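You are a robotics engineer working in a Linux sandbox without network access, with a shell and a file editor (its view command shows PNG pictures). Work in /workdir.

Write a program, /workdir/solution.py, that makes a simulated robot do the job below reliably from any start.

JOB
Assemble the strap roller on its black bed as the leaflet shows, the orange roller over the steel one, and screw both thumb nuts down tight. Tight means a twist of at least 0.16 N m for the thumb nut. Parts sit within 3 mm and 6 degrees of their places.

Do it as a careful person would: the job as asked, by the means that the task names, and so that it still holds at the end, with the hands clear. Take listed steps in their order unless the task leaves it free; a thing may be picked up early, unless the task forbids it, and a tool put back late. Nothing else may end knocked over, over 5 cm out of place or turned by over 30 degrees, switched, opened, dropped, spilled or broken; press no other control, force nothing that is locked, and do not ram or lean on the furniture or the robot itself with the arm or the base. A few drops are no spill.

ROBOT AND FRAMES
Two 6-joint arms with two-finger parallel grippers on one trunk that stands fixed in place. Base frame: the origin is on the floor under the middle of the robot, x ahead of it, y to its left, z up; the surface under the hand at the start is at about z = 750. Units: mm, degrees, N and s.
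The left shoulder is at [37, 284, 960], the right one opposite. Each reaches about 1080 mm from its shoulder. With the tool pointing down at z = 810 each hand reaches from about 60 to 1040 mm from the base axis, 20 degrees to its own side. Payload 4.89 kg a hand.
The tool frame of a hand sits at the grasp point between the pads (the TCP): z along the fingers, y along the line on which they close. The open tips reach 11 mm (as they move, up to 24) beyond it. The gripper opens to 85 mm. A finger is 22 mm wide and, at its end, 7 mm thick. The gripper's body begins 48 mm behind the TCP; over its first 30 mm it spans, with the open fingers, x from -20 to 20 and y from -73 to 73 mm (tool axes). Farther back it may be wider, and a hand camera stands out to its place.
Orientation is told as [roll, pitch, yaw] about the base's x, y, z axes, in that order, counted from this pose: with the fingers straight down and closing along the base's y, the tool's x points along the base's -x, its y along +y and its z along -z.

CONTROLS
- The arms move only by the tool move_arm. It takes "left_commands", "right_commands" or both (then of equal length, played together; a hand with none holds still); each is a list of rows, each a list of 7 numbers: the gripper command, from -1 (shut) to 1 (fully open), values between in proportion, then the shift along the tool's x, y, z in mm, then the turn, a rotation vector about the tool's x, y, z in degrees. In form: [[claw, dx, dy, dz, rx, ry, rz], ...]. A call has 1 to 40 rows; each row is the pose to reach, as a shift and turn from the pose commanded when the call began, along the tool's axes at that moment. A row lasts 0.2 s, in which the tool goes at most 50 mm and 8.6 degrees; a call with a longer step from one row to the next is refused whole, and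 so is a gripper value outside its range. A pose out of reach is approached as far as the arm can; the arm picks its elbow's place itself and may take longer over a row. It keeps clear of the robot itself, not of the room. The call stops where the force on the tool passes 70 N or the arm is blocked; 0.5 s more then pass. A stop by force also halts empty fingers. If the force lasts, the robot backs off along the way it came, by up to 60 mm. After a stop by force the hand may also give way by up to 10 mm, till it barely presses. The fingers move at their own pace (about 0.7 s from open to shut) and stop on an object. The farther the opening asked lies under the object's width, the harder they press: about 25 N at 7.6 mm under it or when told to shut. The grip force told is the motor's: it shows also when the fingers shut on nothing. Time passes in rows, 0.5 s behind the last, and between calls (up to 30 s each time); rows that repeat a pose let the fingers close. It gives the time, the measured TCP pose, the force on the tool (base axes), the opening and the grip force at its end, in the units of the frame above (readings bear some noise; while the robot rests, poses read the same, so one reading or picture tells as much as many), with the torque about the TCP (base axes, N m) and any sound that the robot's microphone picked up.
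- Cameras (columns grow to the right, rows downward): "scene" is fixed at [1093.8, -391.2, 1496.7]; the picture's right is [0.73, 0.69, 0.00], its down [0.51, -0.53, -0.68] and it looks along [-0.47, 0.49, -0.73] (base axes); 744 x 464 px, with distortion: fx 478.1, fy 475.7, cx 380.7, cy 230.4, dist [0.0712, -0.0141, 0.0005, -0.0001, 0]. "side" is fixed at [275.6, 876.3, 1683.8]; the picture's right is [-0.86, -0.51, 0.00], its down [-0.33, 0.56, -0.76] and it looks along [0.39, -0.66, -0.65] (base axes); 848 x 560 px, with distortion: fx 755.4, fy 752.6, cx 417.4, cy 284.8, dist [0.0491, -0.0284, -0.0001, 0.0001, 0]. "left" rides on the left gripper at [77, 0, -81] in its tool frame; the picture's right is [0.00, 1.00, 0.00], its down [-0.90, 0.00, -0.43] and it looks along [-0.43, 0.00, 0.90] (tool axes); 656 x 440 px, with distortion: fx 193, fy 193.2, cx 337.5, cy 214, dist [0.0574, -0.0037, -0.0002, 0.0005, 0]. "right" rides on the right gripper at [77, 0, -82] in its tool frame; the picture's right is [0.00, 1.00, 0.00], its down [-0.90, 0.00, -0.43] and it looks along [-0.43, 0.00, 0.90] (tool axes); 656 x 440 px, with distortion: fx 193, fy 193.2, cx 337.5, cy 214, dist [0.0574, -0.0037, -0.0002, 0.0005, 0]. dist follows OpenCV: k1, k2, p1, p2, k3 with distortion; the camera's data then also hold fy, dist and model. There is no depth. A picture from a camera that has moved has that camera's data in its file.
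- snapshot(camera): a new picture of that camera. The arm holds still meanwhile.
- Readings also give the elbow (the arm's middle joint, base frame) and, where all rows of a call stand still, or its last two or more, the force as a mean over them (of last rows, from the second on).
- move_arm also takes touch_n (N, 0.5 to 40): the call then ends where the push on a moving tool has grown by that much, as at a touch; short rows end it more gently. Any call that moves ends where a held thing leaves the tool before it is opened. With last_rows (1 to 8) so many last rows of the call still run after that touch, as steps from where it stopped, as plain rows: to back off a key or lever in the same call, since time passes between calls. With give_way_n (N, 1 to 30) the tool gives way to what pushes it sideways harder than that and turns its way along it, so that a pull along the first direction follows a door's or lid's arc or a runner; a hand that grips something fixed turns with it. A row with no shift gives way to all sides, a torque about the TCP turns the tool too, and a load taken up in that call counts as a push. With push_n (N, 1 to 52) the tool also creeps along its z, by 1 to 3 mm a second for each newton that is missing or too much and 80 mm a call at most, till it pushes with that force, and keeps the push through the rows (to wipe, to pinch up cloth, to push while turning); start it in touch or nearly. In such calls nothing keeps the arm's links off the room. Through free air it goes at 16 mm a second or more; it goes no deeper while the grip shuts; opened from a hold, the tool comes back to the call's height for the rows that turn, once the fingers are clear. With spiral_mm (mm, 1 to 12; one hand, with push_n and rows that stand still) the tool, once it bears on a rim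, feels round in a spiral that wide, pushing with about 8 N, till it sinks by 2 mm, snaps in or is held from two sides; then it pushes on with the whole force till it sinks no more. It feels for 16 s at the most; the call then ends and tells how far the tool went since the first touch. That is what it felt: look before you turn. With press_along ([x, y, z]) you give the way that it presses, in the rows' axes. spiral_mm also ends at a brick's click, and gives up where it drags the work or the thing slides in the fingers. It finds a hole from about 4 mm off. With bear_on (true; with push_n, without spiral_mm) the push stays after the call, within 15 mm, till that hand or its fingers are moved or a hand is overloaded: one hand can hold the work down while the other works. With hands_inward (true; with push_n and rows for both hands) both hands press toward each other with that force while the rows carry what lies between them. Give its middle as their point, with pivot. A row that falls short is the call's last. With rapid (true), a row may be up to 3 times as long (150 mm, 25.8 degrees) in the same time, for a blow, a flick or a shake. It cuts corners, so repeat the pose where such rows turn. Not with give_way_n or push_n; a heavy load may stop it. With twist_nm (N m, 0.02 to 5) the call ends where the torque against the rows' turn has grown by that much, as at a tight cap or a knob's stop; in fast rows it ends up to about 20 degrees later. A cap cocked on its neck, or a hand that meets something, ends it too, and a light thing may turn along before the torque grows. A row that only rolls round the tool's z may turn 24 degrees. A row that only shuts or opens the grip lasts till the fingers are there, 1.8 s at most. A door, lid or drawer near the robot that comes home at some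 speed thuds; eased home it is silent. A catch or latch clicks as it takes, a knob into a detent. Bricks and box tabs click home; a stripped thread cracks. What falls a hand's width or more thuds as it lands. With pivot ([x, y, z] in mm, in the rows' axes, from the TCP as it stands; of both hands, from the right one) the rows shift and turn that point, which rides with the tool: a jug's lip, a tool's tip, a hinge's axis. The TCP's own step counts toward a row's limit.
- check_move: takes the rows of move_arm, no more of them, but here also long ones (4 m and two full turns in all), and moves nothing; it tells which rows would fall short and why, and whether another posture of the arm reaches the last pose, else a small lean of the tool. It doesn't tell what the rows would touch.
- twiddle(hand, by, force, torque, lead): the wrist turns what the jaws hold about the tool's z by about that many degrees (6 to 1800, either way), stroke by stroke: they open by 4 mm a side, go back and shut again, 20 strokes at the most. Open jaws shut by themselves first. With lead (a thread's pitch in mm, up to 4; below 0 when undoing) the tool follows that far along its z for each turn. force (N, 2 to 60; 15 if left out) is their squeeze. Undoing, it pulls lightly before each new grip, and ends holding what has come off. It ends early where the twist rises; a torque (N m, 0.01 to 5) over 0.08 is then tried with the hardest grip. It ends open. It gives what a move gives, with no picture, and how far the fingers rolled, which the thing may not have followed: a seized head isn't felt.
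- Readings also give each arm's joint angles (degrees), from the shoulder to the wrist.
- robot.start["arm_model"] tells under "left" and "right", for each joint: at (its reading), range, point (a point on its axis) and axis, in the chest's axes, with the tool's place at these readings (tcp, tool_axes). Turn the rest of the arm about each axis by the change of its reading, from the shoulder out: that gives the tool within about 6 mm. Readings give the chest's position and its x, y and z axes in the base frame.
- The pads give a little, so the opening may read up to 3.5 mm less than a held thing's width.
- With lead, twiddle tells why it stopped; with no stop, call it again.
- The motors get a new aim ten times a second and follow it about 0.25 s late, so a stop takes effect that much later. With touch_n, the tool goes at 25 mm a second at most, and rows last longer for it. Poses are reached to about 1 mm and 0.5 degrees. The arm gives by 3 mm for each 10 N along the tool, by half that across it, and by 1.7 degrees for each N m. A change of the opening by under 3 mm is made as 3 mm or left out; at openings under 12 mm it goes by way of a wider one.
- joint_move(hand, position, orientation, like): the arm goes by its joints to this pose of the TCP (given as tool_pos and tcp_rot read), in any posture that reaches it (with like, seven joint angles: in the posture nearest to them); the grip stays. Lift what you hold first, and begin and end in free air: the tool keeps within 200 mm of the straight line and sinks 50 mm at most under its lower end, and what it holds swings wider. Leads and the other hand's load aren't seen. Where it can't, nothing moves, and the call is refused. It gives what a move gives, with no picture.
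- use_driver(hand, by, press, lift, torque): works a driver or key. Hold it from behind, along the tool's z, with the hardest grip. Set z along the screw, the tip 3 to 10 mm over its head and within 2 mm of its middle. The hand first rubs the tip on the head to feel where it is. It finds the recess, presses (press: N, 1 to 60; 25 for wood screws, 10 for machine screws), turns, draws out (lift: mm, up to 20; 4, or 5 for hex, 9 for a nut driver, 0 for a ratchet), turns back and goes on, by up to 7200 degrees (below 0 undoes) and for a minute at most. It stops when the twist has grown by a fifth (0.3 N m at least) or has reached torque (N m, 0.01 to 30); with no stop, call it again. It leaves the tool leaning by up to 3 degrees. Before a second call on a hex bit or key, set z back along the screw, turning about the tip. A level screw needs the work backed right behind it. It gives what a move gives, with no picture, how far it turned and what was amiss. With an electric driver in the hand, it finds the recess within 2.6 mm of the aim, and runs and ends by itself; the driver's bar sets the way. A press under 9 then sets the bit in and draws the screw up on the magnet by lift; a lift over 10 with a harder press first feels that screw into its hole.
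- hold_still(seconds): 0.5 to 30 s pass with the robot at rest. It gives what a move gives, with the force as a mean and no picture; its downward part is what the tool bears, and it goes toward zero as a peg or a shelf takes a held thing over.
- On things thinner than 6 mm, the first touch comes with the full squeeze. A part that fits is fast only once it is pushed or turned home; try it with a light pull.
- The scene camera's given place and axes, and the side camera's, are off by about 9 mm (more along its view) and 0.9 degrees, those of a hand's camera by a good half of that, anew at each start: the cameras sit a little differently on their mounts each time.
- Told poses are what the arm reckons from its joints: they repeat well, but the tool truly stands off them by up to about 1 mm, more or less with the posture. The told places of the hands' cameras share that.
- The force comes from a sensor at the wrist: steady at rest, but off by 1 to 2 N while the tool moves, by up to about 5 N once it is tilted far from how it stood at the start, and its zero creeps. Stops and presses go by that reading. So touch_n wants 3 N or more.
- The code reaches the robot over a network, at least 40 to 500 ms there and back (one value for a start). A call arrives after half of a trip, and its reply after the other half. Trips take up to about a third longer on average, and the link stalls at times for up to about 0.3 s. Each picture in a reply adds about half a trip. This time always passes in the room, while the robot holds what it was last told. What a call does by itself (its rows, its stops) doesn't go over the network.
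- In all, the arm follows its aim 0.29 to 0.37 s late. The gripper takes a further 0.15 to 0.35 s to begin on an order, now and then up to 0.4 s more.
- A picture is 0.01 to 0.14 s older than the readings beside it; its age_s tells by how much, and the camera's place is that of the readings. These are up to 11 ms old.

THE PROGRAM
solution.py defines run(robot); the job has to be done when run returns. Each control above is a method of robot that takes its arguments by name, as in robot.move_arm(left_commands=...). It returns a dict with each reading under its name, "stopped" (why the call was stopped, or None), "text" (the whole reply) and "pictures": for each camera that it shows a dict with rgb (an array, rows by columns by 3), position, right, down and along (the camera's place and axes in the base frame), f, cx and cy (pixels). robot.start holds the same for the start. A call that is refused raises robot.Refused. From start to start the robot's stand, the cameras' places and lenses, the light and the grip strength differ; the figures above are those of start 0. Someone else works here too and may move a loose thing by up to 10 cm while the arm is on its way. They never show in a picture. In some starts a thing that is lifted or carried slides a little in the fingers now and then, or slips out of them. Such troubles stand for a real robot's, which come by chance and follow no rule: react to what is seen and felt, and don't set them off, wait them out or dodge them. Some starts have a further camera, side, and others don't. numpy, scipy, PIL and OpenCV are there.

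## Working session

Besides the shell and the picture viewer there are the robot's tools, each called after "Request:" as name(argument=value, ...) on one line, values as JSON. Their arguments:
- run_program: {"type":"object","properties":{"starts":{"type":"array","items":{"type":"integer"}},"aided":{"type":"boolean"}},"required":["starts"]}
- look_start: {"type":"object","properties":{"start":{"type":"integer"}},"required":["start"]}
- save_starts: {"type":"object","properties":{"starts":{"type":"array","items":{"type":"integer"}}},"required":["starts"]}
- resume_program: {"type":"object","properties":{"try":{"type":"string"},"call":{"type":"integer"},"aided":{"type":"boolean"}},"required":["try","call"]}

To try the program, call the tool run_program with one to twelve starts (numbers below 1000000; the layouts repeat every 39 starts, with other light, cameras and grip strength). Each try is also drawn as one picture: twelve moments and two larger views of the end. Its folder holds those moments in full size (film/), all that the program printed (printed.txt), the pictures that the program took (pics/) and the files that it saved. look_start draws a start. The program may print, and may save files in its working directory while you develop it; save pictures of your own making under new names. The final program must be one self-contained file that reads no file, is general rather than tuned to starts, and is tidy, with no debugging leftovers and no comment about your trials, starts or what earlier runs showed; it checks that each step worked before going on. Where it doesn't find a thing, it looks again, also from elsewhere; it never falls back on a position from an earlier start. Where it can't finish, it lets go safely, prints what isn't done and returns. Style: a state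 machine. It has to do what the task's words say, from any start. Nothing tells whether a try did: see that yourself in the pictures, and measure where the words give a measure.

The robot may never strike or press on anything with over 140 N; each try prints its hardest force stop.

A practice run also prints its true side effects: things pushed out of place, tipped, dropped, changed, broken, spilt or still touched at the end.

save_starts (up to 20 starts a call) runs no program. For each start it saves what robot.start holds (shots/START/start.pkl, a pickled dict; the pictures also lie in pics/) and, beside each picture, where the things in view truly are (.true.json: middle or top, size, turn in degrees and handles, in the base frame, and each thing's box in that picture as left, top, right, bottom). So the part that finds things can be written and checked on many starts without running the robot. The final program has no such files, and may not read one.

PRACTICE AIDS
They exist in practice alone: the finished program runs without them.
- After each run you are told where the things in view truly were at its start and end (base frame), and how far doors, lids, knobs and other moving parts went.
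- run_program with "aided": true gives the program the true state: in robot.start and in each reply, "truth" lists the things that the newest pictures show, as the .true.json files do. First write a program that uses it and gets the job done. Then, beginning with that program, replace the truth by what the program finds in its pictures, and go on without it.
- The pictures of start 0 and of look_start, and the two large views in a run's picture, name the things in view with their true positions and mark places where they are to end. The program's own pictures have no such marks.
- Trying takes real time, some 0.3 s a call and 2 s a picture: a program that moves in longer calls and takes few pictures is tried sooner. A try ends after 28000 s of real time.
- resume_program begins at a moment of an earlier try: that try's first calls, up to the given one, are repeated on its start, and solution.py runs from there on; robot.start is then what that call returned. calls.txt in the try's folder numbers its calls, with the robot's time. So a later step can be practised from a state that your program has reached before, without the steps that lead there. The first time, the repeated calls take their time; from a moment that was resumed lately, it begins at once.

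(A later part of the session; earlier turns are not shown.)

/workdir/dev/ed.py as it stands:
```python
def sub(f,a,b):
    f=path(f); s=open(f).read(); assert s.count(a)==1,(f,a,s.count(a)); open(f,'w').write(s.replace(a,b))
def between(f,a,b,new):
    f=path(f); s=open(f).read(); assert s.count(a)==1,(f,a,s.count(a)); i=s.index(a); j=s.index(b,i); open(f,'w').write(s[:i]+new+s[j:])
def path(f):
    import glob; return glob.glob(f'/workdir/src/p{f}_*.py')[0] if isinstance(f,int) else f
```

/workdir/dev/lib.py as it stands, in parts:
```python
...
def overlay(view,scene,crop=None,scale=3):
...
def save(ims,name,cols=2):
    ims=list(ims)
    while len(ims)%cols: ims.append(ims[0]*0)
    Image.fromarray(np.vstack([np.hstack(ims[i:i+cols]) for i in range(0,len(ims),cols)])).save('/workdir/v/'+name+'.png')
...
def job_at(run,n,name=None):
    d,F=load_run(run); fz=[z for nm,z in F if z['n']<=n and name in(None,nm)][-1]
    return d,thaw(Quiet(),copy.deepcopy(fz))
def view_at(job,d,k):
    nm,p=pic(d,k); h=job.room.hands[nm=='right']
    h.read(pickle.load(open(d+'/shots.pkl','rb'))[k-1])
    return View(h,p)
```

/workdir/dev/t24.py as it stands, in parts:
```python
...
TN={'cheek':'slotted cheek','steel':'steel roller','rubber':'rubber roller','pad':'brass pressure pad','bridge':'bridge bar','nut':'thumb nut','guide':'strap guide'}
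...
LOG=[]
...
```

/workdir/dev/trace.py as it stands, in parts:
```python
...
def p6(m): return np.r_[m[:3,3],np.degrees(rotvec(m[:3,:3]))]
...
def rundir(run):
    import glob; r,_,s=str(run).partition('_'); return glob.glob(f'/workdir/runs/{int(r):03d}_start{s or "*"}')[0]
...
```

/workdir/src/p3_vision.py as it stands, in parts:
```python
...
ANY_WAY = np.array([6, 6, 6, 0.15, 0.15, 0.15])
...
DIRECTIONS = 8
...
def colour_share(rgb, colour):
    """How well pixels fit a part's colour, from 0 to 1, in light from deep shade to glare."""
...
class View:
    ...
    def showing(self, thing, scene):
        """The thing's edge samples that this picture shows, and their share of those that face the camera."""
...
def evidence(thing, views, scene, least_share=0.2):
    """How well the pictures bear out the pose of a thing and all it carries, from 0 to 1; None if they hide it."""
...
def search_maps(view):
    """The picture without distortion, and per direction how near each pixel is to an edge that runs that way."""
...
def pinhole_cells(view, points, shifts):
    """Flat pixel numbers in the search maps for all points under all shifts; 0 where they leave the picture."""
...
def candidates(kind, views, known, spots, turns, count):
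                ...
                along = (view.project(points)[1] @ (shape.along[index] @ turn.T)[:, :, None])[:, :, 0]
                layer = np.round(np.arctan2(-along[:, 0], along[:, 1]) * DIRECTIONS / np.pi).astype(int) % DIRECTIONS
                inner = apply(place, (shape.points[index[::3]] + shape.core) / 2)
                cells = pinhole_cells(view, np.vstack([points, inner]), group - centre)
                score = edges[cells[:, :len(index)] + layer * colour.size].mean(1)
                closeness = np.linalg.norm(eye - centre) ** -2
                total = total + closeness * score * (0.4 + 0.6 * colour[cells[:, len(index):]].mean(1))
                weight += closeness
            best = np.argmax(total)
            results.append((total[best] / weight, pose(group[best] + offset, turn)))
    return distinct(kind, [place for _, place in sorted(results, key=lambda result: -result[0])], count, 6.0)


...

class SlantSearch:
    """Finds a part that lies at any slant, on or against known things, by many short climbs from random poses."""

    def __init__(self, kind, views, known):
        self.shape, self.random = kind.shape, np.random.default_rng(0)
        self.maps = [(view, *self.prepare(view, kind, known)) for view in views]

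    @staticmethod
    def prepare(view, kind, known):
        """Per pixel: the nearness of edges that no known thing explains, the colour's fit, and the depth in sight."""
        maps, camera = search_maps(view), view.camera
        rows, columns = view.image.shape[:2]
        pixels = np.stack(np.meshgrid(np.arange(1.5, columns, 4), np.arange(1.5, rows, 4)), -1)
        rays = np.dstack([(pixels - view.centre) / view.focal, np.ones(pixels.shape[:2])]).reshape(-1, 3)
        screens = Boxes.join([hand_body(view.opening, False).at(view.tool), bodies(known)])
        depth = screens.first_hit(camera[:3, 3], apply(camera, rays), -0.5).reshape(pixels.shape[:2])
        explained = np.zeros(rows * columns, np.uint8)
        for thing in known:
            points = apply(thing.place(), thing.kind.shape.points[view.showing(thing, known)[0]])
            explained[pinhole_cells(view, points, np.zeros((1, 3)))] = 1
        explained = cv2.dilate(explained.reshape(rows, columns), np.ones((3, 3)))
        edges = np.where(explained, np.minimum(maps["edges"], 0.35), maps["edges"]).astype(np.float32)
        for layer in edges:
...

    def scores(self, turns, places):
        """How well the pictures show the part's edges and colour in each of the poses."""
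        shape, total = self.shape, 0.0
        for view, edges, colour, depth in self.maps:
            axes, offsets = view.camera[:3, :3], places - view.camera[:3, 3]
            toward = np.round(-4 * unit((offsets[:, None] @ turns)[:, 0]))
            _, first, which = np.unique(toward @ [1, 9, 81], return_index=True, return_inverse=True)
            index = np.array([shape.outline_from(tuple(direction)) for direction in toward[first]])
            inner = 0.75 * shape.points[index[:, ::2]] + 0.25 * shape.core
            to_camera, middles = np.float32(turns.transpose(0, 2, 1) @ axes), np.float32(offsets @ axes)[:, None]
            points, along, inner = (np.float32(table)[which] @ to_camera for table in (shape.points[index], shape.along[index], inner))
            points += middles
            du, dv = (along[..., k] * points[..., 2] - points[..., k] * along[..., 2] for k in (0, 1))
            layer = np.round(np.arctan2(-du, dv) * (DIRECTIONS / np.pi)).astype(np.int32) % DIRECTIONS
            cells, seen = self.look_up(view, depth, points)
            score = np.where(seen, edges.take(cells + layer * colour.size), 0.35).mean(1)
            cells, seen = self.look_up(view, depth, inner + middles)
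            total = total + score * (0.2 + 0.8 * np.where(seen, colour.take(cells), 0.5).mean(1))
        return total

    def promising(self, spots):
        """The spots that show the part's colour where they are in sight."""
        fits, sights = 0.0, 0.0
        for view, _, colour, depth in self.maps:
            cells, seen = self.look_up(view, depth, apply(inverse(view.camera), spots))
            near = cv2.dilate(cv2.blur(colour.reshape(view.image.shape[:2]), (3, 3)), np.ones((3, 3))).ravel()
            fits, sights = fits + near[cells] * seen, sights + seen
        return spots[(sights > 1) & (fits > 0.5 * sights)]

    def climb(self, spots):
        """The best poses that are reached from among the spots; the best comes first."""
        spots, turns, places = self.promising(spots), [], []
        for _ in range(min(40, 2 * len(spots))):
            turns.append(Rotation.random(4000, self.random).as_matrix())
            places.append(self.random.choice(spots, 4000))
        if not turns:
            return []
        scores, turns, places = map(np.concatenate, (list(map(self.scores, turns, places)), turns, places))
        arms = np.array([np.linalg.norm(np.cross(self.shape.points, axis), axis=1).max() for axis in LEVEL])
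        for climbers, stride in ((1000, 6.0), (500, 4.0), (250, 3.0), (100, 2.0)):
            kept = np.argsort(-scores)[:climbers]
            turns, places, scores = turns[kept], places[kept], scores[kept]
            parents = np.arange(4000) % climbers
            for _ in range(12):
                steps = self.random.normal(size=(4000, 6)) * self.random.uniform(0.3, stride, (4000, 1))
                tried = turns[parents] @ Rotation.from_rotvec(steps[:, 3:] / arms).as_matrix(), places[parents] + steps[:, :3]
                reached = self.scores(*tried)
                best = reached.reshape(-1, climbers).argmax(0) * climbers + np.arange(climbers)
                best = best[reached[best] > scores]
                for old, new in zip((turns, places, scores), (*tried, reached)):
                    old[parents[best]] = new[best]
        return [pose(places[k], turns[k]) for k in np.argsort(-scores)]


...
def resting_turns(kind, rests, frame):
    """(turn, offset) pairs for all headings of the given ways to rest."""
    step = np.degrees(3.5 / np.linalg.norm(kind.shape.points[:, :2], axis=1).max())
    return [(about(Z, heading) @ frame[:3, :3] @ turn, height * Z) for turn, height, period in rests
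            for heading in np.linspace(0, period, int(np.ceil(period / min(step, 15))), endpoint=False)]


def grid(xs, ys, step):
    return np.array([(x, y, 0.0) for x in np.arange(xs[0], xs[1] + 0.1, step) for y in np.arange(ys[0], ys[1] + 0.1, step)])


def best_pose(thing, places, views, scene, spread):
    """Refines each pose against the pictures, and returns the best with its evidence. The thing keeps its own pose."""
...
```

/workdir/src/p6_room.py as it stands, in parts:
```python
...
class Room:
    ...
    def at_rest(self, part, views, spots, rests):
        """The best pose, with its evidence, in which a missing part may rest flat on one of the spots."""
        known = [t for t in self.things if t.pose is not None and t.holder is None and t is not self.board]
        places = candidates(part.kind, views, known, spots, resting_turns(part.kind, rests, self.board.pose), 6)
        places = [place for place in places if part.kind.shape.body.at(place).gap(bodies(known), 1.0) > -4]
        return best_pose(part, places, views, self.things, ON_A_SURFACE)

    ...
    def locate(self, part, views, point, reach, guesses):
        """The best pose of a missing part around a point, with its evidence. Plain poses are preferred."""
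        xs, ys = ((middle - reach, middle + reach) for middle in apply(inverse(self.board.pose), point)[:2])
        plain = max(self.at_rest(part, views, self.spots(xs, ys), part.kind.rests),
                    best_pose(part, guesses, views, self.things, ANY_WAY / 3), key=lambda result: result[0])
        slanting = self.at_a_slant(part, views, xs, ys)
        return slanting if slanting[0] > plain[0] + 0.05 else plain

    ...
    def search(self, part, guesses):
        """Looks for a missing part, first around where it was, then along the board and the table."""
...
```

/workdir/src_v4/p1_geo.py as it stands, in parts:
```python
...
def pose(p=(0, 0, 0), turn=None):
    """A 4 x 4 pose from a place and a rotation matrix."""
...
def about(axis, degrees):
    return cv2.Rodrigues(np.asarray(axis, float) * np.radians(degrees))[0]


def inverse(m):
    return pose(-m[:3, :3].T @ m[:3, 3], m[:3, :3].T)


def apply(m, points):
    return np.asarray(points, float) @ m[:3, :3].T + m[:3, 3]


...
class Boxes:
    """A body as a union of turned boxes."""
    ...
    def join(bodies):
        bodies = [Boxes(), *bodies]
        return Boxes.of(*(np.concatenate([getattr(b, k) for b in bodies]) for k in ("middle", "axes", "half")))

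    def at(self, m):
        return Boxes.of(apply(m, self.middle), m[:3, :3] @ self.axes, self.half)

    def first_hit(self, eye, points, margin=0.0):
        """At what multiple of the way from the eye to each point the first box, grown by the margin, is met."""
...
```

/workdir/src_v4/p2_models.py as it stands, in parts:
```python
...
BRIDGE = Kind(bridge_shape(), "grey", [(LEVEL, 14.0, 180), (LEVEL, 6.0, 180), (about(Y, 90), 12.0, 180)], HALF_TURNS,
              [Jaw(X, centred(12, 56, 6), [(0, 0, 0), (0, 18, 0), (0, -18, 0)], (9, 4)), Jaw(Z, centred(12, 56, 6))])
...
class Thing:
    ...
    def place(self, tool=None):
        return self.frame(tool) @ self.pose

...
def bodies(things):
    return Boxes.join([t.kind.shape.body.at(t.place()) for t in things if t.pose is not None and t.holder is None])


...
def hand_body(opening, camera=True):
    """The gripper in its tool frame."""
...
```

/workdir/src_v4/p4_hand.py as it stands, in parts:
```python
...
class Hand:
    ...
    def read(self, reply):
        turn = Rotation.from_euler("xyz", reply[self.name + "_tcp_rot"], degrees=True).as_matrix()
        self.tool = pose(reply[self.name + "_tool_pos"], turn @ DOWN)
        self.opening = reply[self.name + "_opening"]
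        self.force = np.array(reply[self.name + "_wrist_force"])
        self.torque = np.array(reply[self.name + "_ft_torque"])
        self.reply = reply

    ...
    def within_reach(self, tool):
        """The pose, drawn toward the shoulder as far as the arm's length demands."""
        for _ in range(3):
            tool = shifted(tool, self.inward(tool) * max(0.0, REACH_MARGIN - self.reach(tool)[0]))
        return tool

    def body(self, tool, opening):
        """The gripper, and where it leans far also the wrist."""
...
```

```bash
cd /workdir && python3 - <<'EOF'
exec(open('/workdir/dev/ed.py').read())
# several peaks per tile
sub(3,"""            best = np.argmax(total)
            results.append((total[best] / weight, pose(group[best] + offset, turn)))
""","""            for _ in range(3):
                best = np.argmax(total)
                results.append((total[best] / weight, pose(group[best] + offset, turn)))
                total[np.linalg.norm(group - group[best], axis=1) < 6] = 0.0
""")
sub(6,"resting_turns(part.kind, rests, self.board.pose), 6)","resting_turns(part.kind, rests, self.board.pose), 10)")
# niches
sub(3,"""            kept = np.argsort(-scores)[:climbers]
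""","""            kept = np.argsort(-scores * 0.8 ** (self.crowding(places, scores) * 20 / climbers))[:climbers]
""")
sub(3,'''    def climb(self, spots):''','''    @staticmethod
    def crowding(places, scores):
        """How many better poses lie in the same neighbourhood as each pose."""
        cells = np.floor(places / 30) @ [1, 100, 10000]
        order = np.lexsort((-scores, cells))
        return (np.arange(len(order)) - np.searchsorted(cells[order], cells[order]))[np.argsort(order)]

    def climb(self, spots):''')
EOF
cat > dev/t17.py <<'EOF'
exec(open('dev/t24.py').read().split("if __name__")[0])
def searches(run):
    L=open(rundir(run)+'/log.txt').read()
    for m in re.finditer(r'== search \[(.*?)\] #(\d+).*\n((?:(?!==).*\n)*)',L):
        k=re.search(r'best (\w+)',m.group(3)).group(1)
        T=re.findall(r'TRUTH '+TN[k]+r' \(([^)]*)\) (\S+) (\S+)',L[:m.end()])
        yield int(m.group(2)),k,[int(k) for k in re.findall(r'pic (\d+)',m.group(3))],[np.array(t[0].split(','),float) for t in T[-3:]]
which=[int(c) for c in sys.argv[2]]
for run in sys.argv[3:]:
  for n,k,ks,T in searches(run):
    if sys.argv[1] not in(k,'all') or len(ks)<5: continue
    d,job=job_at(run,n,'search'); rm=job.room; part=job.part
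    if part.last_seen is None: continue
    views=[view_at(job,d,ks[i]) for i in which]
    LOG.clear(); t=time.time(); sc,P=rm.locate(part,views,part.last_seen[:3,3],130,[]); t=time.time()-t
    print(run,n,k,f'{t:.1f}s',[(round(float(e),2),round(min([np.linalg.norm(p[:3,3]-x) for x in T] or [-1]))) for e,p in LOG if p is not None],apply(inverse(rm.board.pose),P[:3,3]))
EOF
python3 dev/t17.py bridge 01 20_12 20_14 20_15 20_17 20_19; echo;  python3 dev/t17.py bridge 013 20_12 20_14 20_15 20_17 20_19
```

```text
20_12 363 bridge 7.3s [(0.42, 78), (0.62, 93)] [  35.39 -146.96   85.5 ]
20_12 383 bridge 6.5s [(0.73, 13), (0.73, 2)] [ -35.67 -149.59   12.07]
20_12 403 bridge 6.7s [(0.51, 124), (0.65, 92)] [  28.09 -141.52   91.72]
20_12 422 bridge 6.1s [(0.53, 15), (0.73, 2)] [ -34.13 -150.39   22.92]
20_12 442 bridge 6.5s [(0.47, 129), (0.62, 94)] [  44.73 -128.69   69.88]
20_12 462 bridge 6.5s [(0.69, 12), (0.72, 11)] [ -34.32 -153.82   12.03]
20_12 482 bridge 6.6s [(0.52, 113), (0.58, 93)] [  22.96 -145.45   97.19]
20_12 503 bridge 6.3s [(0.5, 74), (0.61, 114)] [  78.34 -200.34   44.66]
20_12 523 bridge 6.5s [(0.75, 3), (0.76, 4)] [ -29.98 -214.56   11.93]
20_14 171 bridge 7.2s [(0.5, 123), (0.58, 108)] [  58.79 -128.75   51.57]
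20_14 191 bridge 6.6s [(0.71, 5), (0.78, 1)] [ -33.49 -166.76   10.53]
20_15 321 bridge 6.6s [(0.45, 76), (0.6, 125)] [  57.04 -135.19   54.17]
20_15 341 bridge 6.1s [(0.79, 1), (0.79, 1)] [ -40.91 -201.3    13.99]
20_15 368 bridge 6.9s [(0.25, 50), (0.61, 114)] [  62.94 -121.39   47.54]
20_15 389 bridge 6.5s [(0.85, 0), (0.85, 1)] [ -91.11 -165.23  -18.18]
20_15 410 bridge 6.3s [(0.85, 34), (0.85, 34)] [-125.27 -165.68  -18.09]
20_17 327 bridge 6.3s [(0.37, 17), (0.65, 159)] [  42.14 -132.72   66.69]
20_17 346 bridge 6.9s [(0.57, 187)] [  73.09 -112.91   38.7 ]
20_19 331 bridge 7.0s [(0.39, -1), (0.54, -1)] [  22.94 -140.66   88.26]
20_19 351 bridge 7.2s [(0.78, -1)] [ -55.68 -245.4    14.12]

20_12 363 bridge 10.1s [(0.42, 78), (0.73, 5)] [ -32.24 -152.48   26.09]
20_12 383 bridge 10.1s [(0.54, 13), (0.72, 1)] [ -34.87 -149.64   24.97]
20_12 403 bridge 9.1s [(0.34, 128), (0.59, 127)] [  79.57 -203.11   42.83]
20_12 422 bridge 9.2s [(0.71, 0)] [ -34.04 -150.83   24.63]
20_12 442 bridge 8.8s [(0.47, 129), (0.62, 130)] [  84.18 -205.68   36.88]
20_12 462 bridge 10.3s [(0.71, 1)] [ -33.74 -154.38   24.18]
20_12 482 bridge 10.3s [(0.7, 1), (0.7, 1)] [ -31.02 -178.34   12.27]
20_12 503 bridge 9.2s [(0.5, 74), (0.6, 93)] [  43.77 -136.33   71.53]
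20_12 523 bridge 10.2s [(0.73, 1), (0.73, 1)] [ -30.03 -212.43   12.47]
20_14 171 bridge 12.7s [(0.5, 123), (0.6, 111)] [  53.81 -117.9    57.06]
20_14 191 bridge 13.8s [(0.62, 5), (0.76, 1)] [ -33.58 -167.04   11.77]
20_15 321 bridge 12.8s [(0.47, 73), (0.6, 127)] [  56.75 -131.02   53.98]
20_15 341 bridge 12.9s [(0.78, 1), (0.78, 1)] [ -40.85 -201.17   14.26]
20_15 368 bridge 15.3s [(0.38, 128), (0.68, 1)] [ -34.63 -170.84   18.08]
20_15 389 bridge 14.0s [(0.83, 0), (0.83, 0)] [ -91.05 -165.14  -17.98]
20_15 410 bridge 13.3s [(0.84, 34), (0.85, 34)] [-125.27 -165.73  -18.08]
20_17 327 bridge 11.5s [(0.37, 17), (0.54, 170)] [  69.96 -134.66   37.85]
20_17 346 bridge 13.8s [(0.71, 1)] [ -55.55 -245.97   14.2 ]
20_19 331 bridge 12.3s [(0.39, -1), (0.58, -1)] [  79.35 -213.11   41.81]
20_19 351 bridge 14.1s [(0.75, -1)] [ -55.36 -245.35   14.46]
```

```bash
cd /workdir && cat > dev/t27.py <<'EOF'
exec(open('dev/t17.py').read().split("which=")[0])
ims=[]
for run,n,true in (('20_15',321,pose([719,-96,788],about(Z,-4))),('20_17',327,pose([804,-141,788],about(Z,0))),('20_12',363,pose([775.3,-45.1,798.2],Rotation.from_rotvec([4.88,90.76,11.86],degrees=True).as_matrix())),('20_14',171,pose([776,-112,785],about(Z,8)))):
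    ks=[s for s in searches(run) if s[0]==n][0][2]
    d,job=job_at(run,n,'search'); rm=job.room; part=job.part; views=[view_at(job,d,k) for k in ks[:2]]
    sc,P=best_pose(part,[true],views,rm.things,ANY_WAY/3)
    known=[t for t in rm.things if t.pose is not None and t.holder is None]
    S=SlantSearch(BRIDGE,views,known)
    print(run,sc,p6(P),'slant score',S.scores(P[None,:3,:3],P[None,:3,3]), 'last seen',p6(part.last_seen))
    xs, ys = ((middle - 130, middle + 130) for middle in apply(inverse(rm.board.pose), part.last_seen[:3,3])[:2])
    spots = np.concatenate([grid(xs, ys, 4) + height * Z for height in range(-20, 180, 4)])
    pl=S.climb(apply(rm.board.pose,spots)); A=np.array(pl); print('  top',S.scores(A[:,:3,:3],A[:,:3,3])[[0,10,50,99]],'promising',len(S.promising(apply(rm.board.pose,spots))),len(S.promising(P[None,:3,3])))
    part.pose=P
    for v in views:
        print('  ',evidence(part,[v],rm.things),v.showing(part,rm.things)[1]); ims.append(overlay(v,[part],scale=1)); 
        ims.append(np.repeat((255*S.maps[views.index(v)][1].reshape(8,440,656).max(0)).astype(np.uint8)[::-1,::-1,None],3,2))
save(ims,'a',4)
EOF
python3 dev/t27.py
```

```text
20_15 0.7007438636204036 [720.2  -96.36 787.66  -0.67  -5.15  -4.24] slant score [1.38] last seen [729.16 -67.01 826.99 179.98  -0.36   0.23]
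  top [1.61 1.57 1.49 1.33] promising 148651 1
   0.6695225000924593 0.98
   0.7288233198443806 0.9832635983263598
20_17 0.587582177395922 [ 804.98 -140.83  788.09    0.59   -4.9     0.42] slant score [1.17] last seen [ 804.17 -140.94  813.62    0.22  179.97    0.2 ]
  top [1.67 1.54 1.41 1.26] promising 150613 1
   0.6456256532152969 0.9629629629629629
   0.5291409935757658 0.9629629629629629
20_12 0.6937840677776211 [775.46 -44.92 797.69   4.44  90.61  11.22] slant score [1.42] last seen [ 786.67  -41.95  897.54 -179.89    0.23    0.03]
  top [1.7  1.65 1.55 1.38] promising 146238 1
   0.6787006790826043 0.9682539682539683
   0.7083406181653452 0.9711934156378601
20_14 0.6736888741427413 [ 776.5  -111.75  784.78   -2.91    0.73    8.1 ] slant score [1.27] last seen [ 780.28 -112.78  853.96    0.3   179.96    0.14]
  top [1.56 1.52 1.45 1.31] promising 141458 1
   0.6862607512819164 0.9670781893004116
   0.6609454342318851 0.9672131147540983
```

View /workdir/v/a.png

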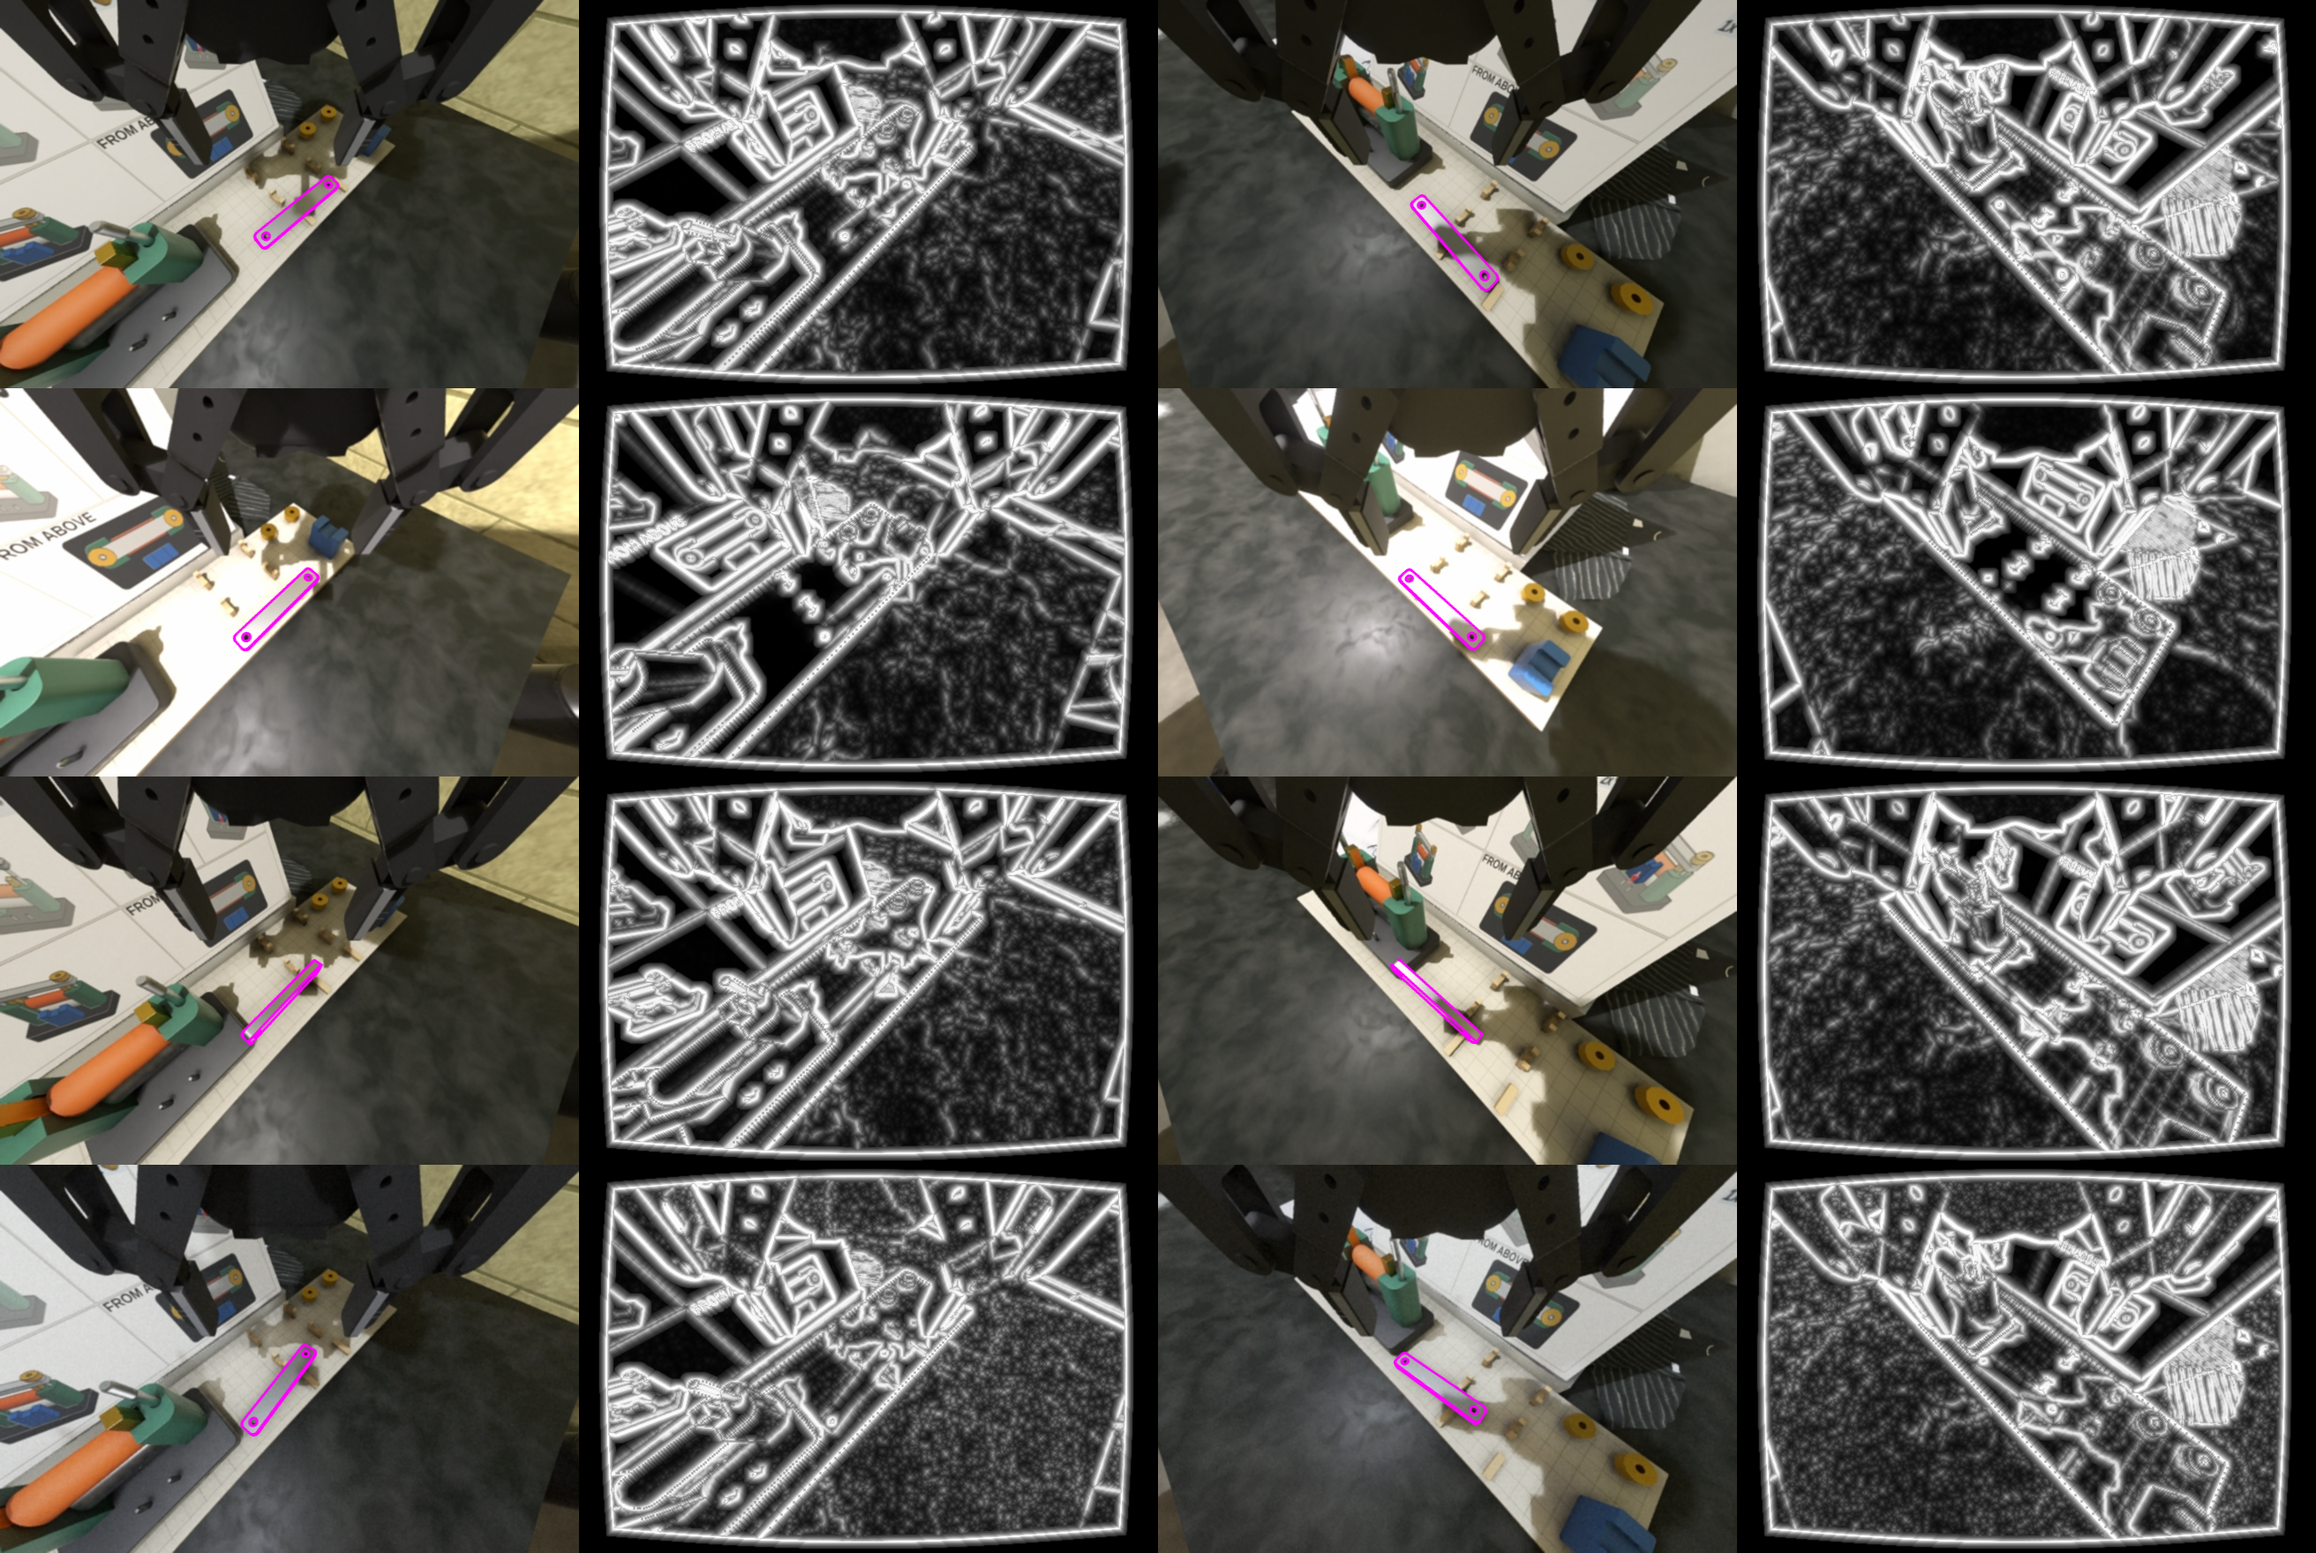

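```bash
cd /workdir && python3 - <<'EOF'
exec(open('/workdir/dev/ed.py').read())
between(3,"class SlantSearch:","    def scores(self, turns, places):",'''class Clues:
    """Per pixel of a view: the depth of the known things, the fit of a colour, and the edges that may be a part's."""

    def __init__(self, view, colour, known):
        self.view, self.rows, self.columns = view, *view.image.shape[:2]
        maps, camera = search_maps(view), view.camera
        rays = np.dstack([*(np.moveaxis(np.indices((self.columns, self.rows)).T - view.centre, -1, 0) / view.focal[:, None, None]),
                          np.ones((self.rows, self.columns))])
        few = cv2.resize(rays, None, fx=0.25, fy=0.25)
        screens = Boxes.join([hand_body(view.opening, False).at(view.tool), bodies(known)])
        depth = screens.first_hit(camera[:3, 3], apply(camera, few.reshape(-1, 3)), -0.1).clip(1, 2000)
        self.depth = cv2.resize(depth.reshape(few.shape[:2]), (self.columns, self.rows)).ravel()
        self.surface = apply(camera, rays.reshape(-1, 3) * self.depth[:, None])
        self.colour = colour_share(maps["image"], colour).astype(np.float32).ravel()
        self.any_edge = cv2.dilate(maps["edges"].max(0), np.ones((3, 3))).ravel()
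        self.edges = maps["edges"].ravel()

    def look_up(self, local):
        """The pixel numbers of points in the camera's frame, and which of the points are in sight."""
        scale = 1 / np.maximum(local[..., 2], 10)
        u, v = ((local[..., k] * scale * float(self.view.focal[k]) + float(self.view.centre[k] + 0.5)).astype(np.int32) for k in (0, 1))
        inside = (u > 0) & (u < self.columns) & (v > 0) & (v < self.rows)
        cells = (v * self.columns + u) * inside
        return cells, inside & (local[..., 2] < self.depth.take(cells) + 4)

    def discount(self, others, known):
        """Weakens the edges of known things, and those that all views show at the same spot of a known surface."""
        shared, sighted = np.ones(len(self.depth)), False
        for other in others:
            cells, seen = other.look_up(apply(inverse(other.view.camera), self.surface))
            shared, sighted = np.minimum(shared, np.where(seen, other.any_edge[cells], 1.0)), sighted | seen
        explained = np.zeros(len(self.depth))
        for thing in known:
            points = apply(thing.place(), thing.kind.shape.points[self.view.showing(thing, known)[0]])
            explained[pinhole_cells(self.view, points, np.zeros((1, 3)))] = 1
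        explained = np.maximum(cv2.dilate(explained.reshape(self.rows, -1), np.ones((3, 3))).ravel(), np.where(sighted, shared, 0.5))
        edges = np.float32(self.edges.reshape(DIRECTIONS, -1) * (1 - 0.65 * explained)).reshape(DIRECTIONS, self.rows, -1)
        self.sharp = edges.copy()
        for layer in edges:
            for _ in range(6):
                layer[:] = np.maximum(layer, 0.8 * cv2.dilate(layer, np.ones((3, 3))))
        self.edges = edges.ravel()


class SlantSearch:
    """Finds a part that lies at any slant, on or against known things, by many short climbs from random poses."""

    def __init__(self, kind, views, known):
        self.shape, self.random = kind.shape, np.random.default_rng(0)
        self.clues = [Clues(view, kind.colour, known) for view in views]
        for clues in self.clues:
            clues.discount([other for other in self.clues if other is not clues], known)

''')
sub(3,"""        for view, edges, colour, depth in self.maps:
            axes,""","""        for clues in self.clues:
            view, edges, colour = clues.view, clues.edges, clues.colour
            axes,""")
sub(3,"self.look_up(view, depth, points)","clues.look_up(points)")
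sub(3,"self.look_up(view, depth, inner + middles)","clues.look_up(inner + middles)")
sub(3,"""        for view, _, colour, depth in self.maps:
            cells, seen = self.look_up(view, depth, apply""","""        for clues in self.clues:
            view, colour = clues.view, clues.colour
            cells, seen = clues.look_up(apply""")
EOF
sed -i 's/S.maps\[views.index(v)\]\[1\].reshape(8,440,656)/S.clues[views.index(v)].sharp/; s/for k in ks\[:2\]\]/for k in [ks[0],ks[1],ks[3]]]/; s/    for v in views:/    for v in views[:2]:/' dev/t27.py; python3 dev/t27.py
```

```text
20_15 0.689584761885937 [720.2  -96.39 787.88  -0.57  -4.1   -4.23] slant score [1.18] last seen [729.16 -67.01 826.99 179.98  -0.36   0.23]
  top [1.28 1.18 1.08 1.01] promising 177647 1
   0.6593822497276386 0.984
   0.7280903627582621 0.9831932773109243
20_17 0.587582177395922 [ 804.98 -140.83  788.09    0.59   -4.9     0.42] slant score [1.01] last seen [ 804.17 -140.94  813.62    0.22  179.97    0.2 ]
  top [1.31 1.17 1.07 0.99] promising 164620 1
   0.6456256532152969 0.9629629629629629
   0.5291409935757658 0.9629629629629629
20_12 0.6758128002097289 [775.42 -44.67 798.5    4.73  89.94  11.8 ] slant score [1.2] last seen [ 786.67  -41.95  897.54 -179.89    0.23    0.03]
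  top [1.31 1.23 1.1  1.01] promising 164263 1
   0.6604575780311629 0.9920634920634921
   0.6899150561769896 0.9876543209876543
20_14 0.6744686266208542 [ 776.11 -111.7   784.71   -3.26    2.56    8.09] slant score [1.41] last seen [ 780.28 -112.78  853.96    0.3   179.96    0.14]
  top [1.5  1.21 1.1  1.03] promising 155271 1
   0.6767717137322395 0.9670781893004116
   0.6785856920763431 0.966804979253112
```

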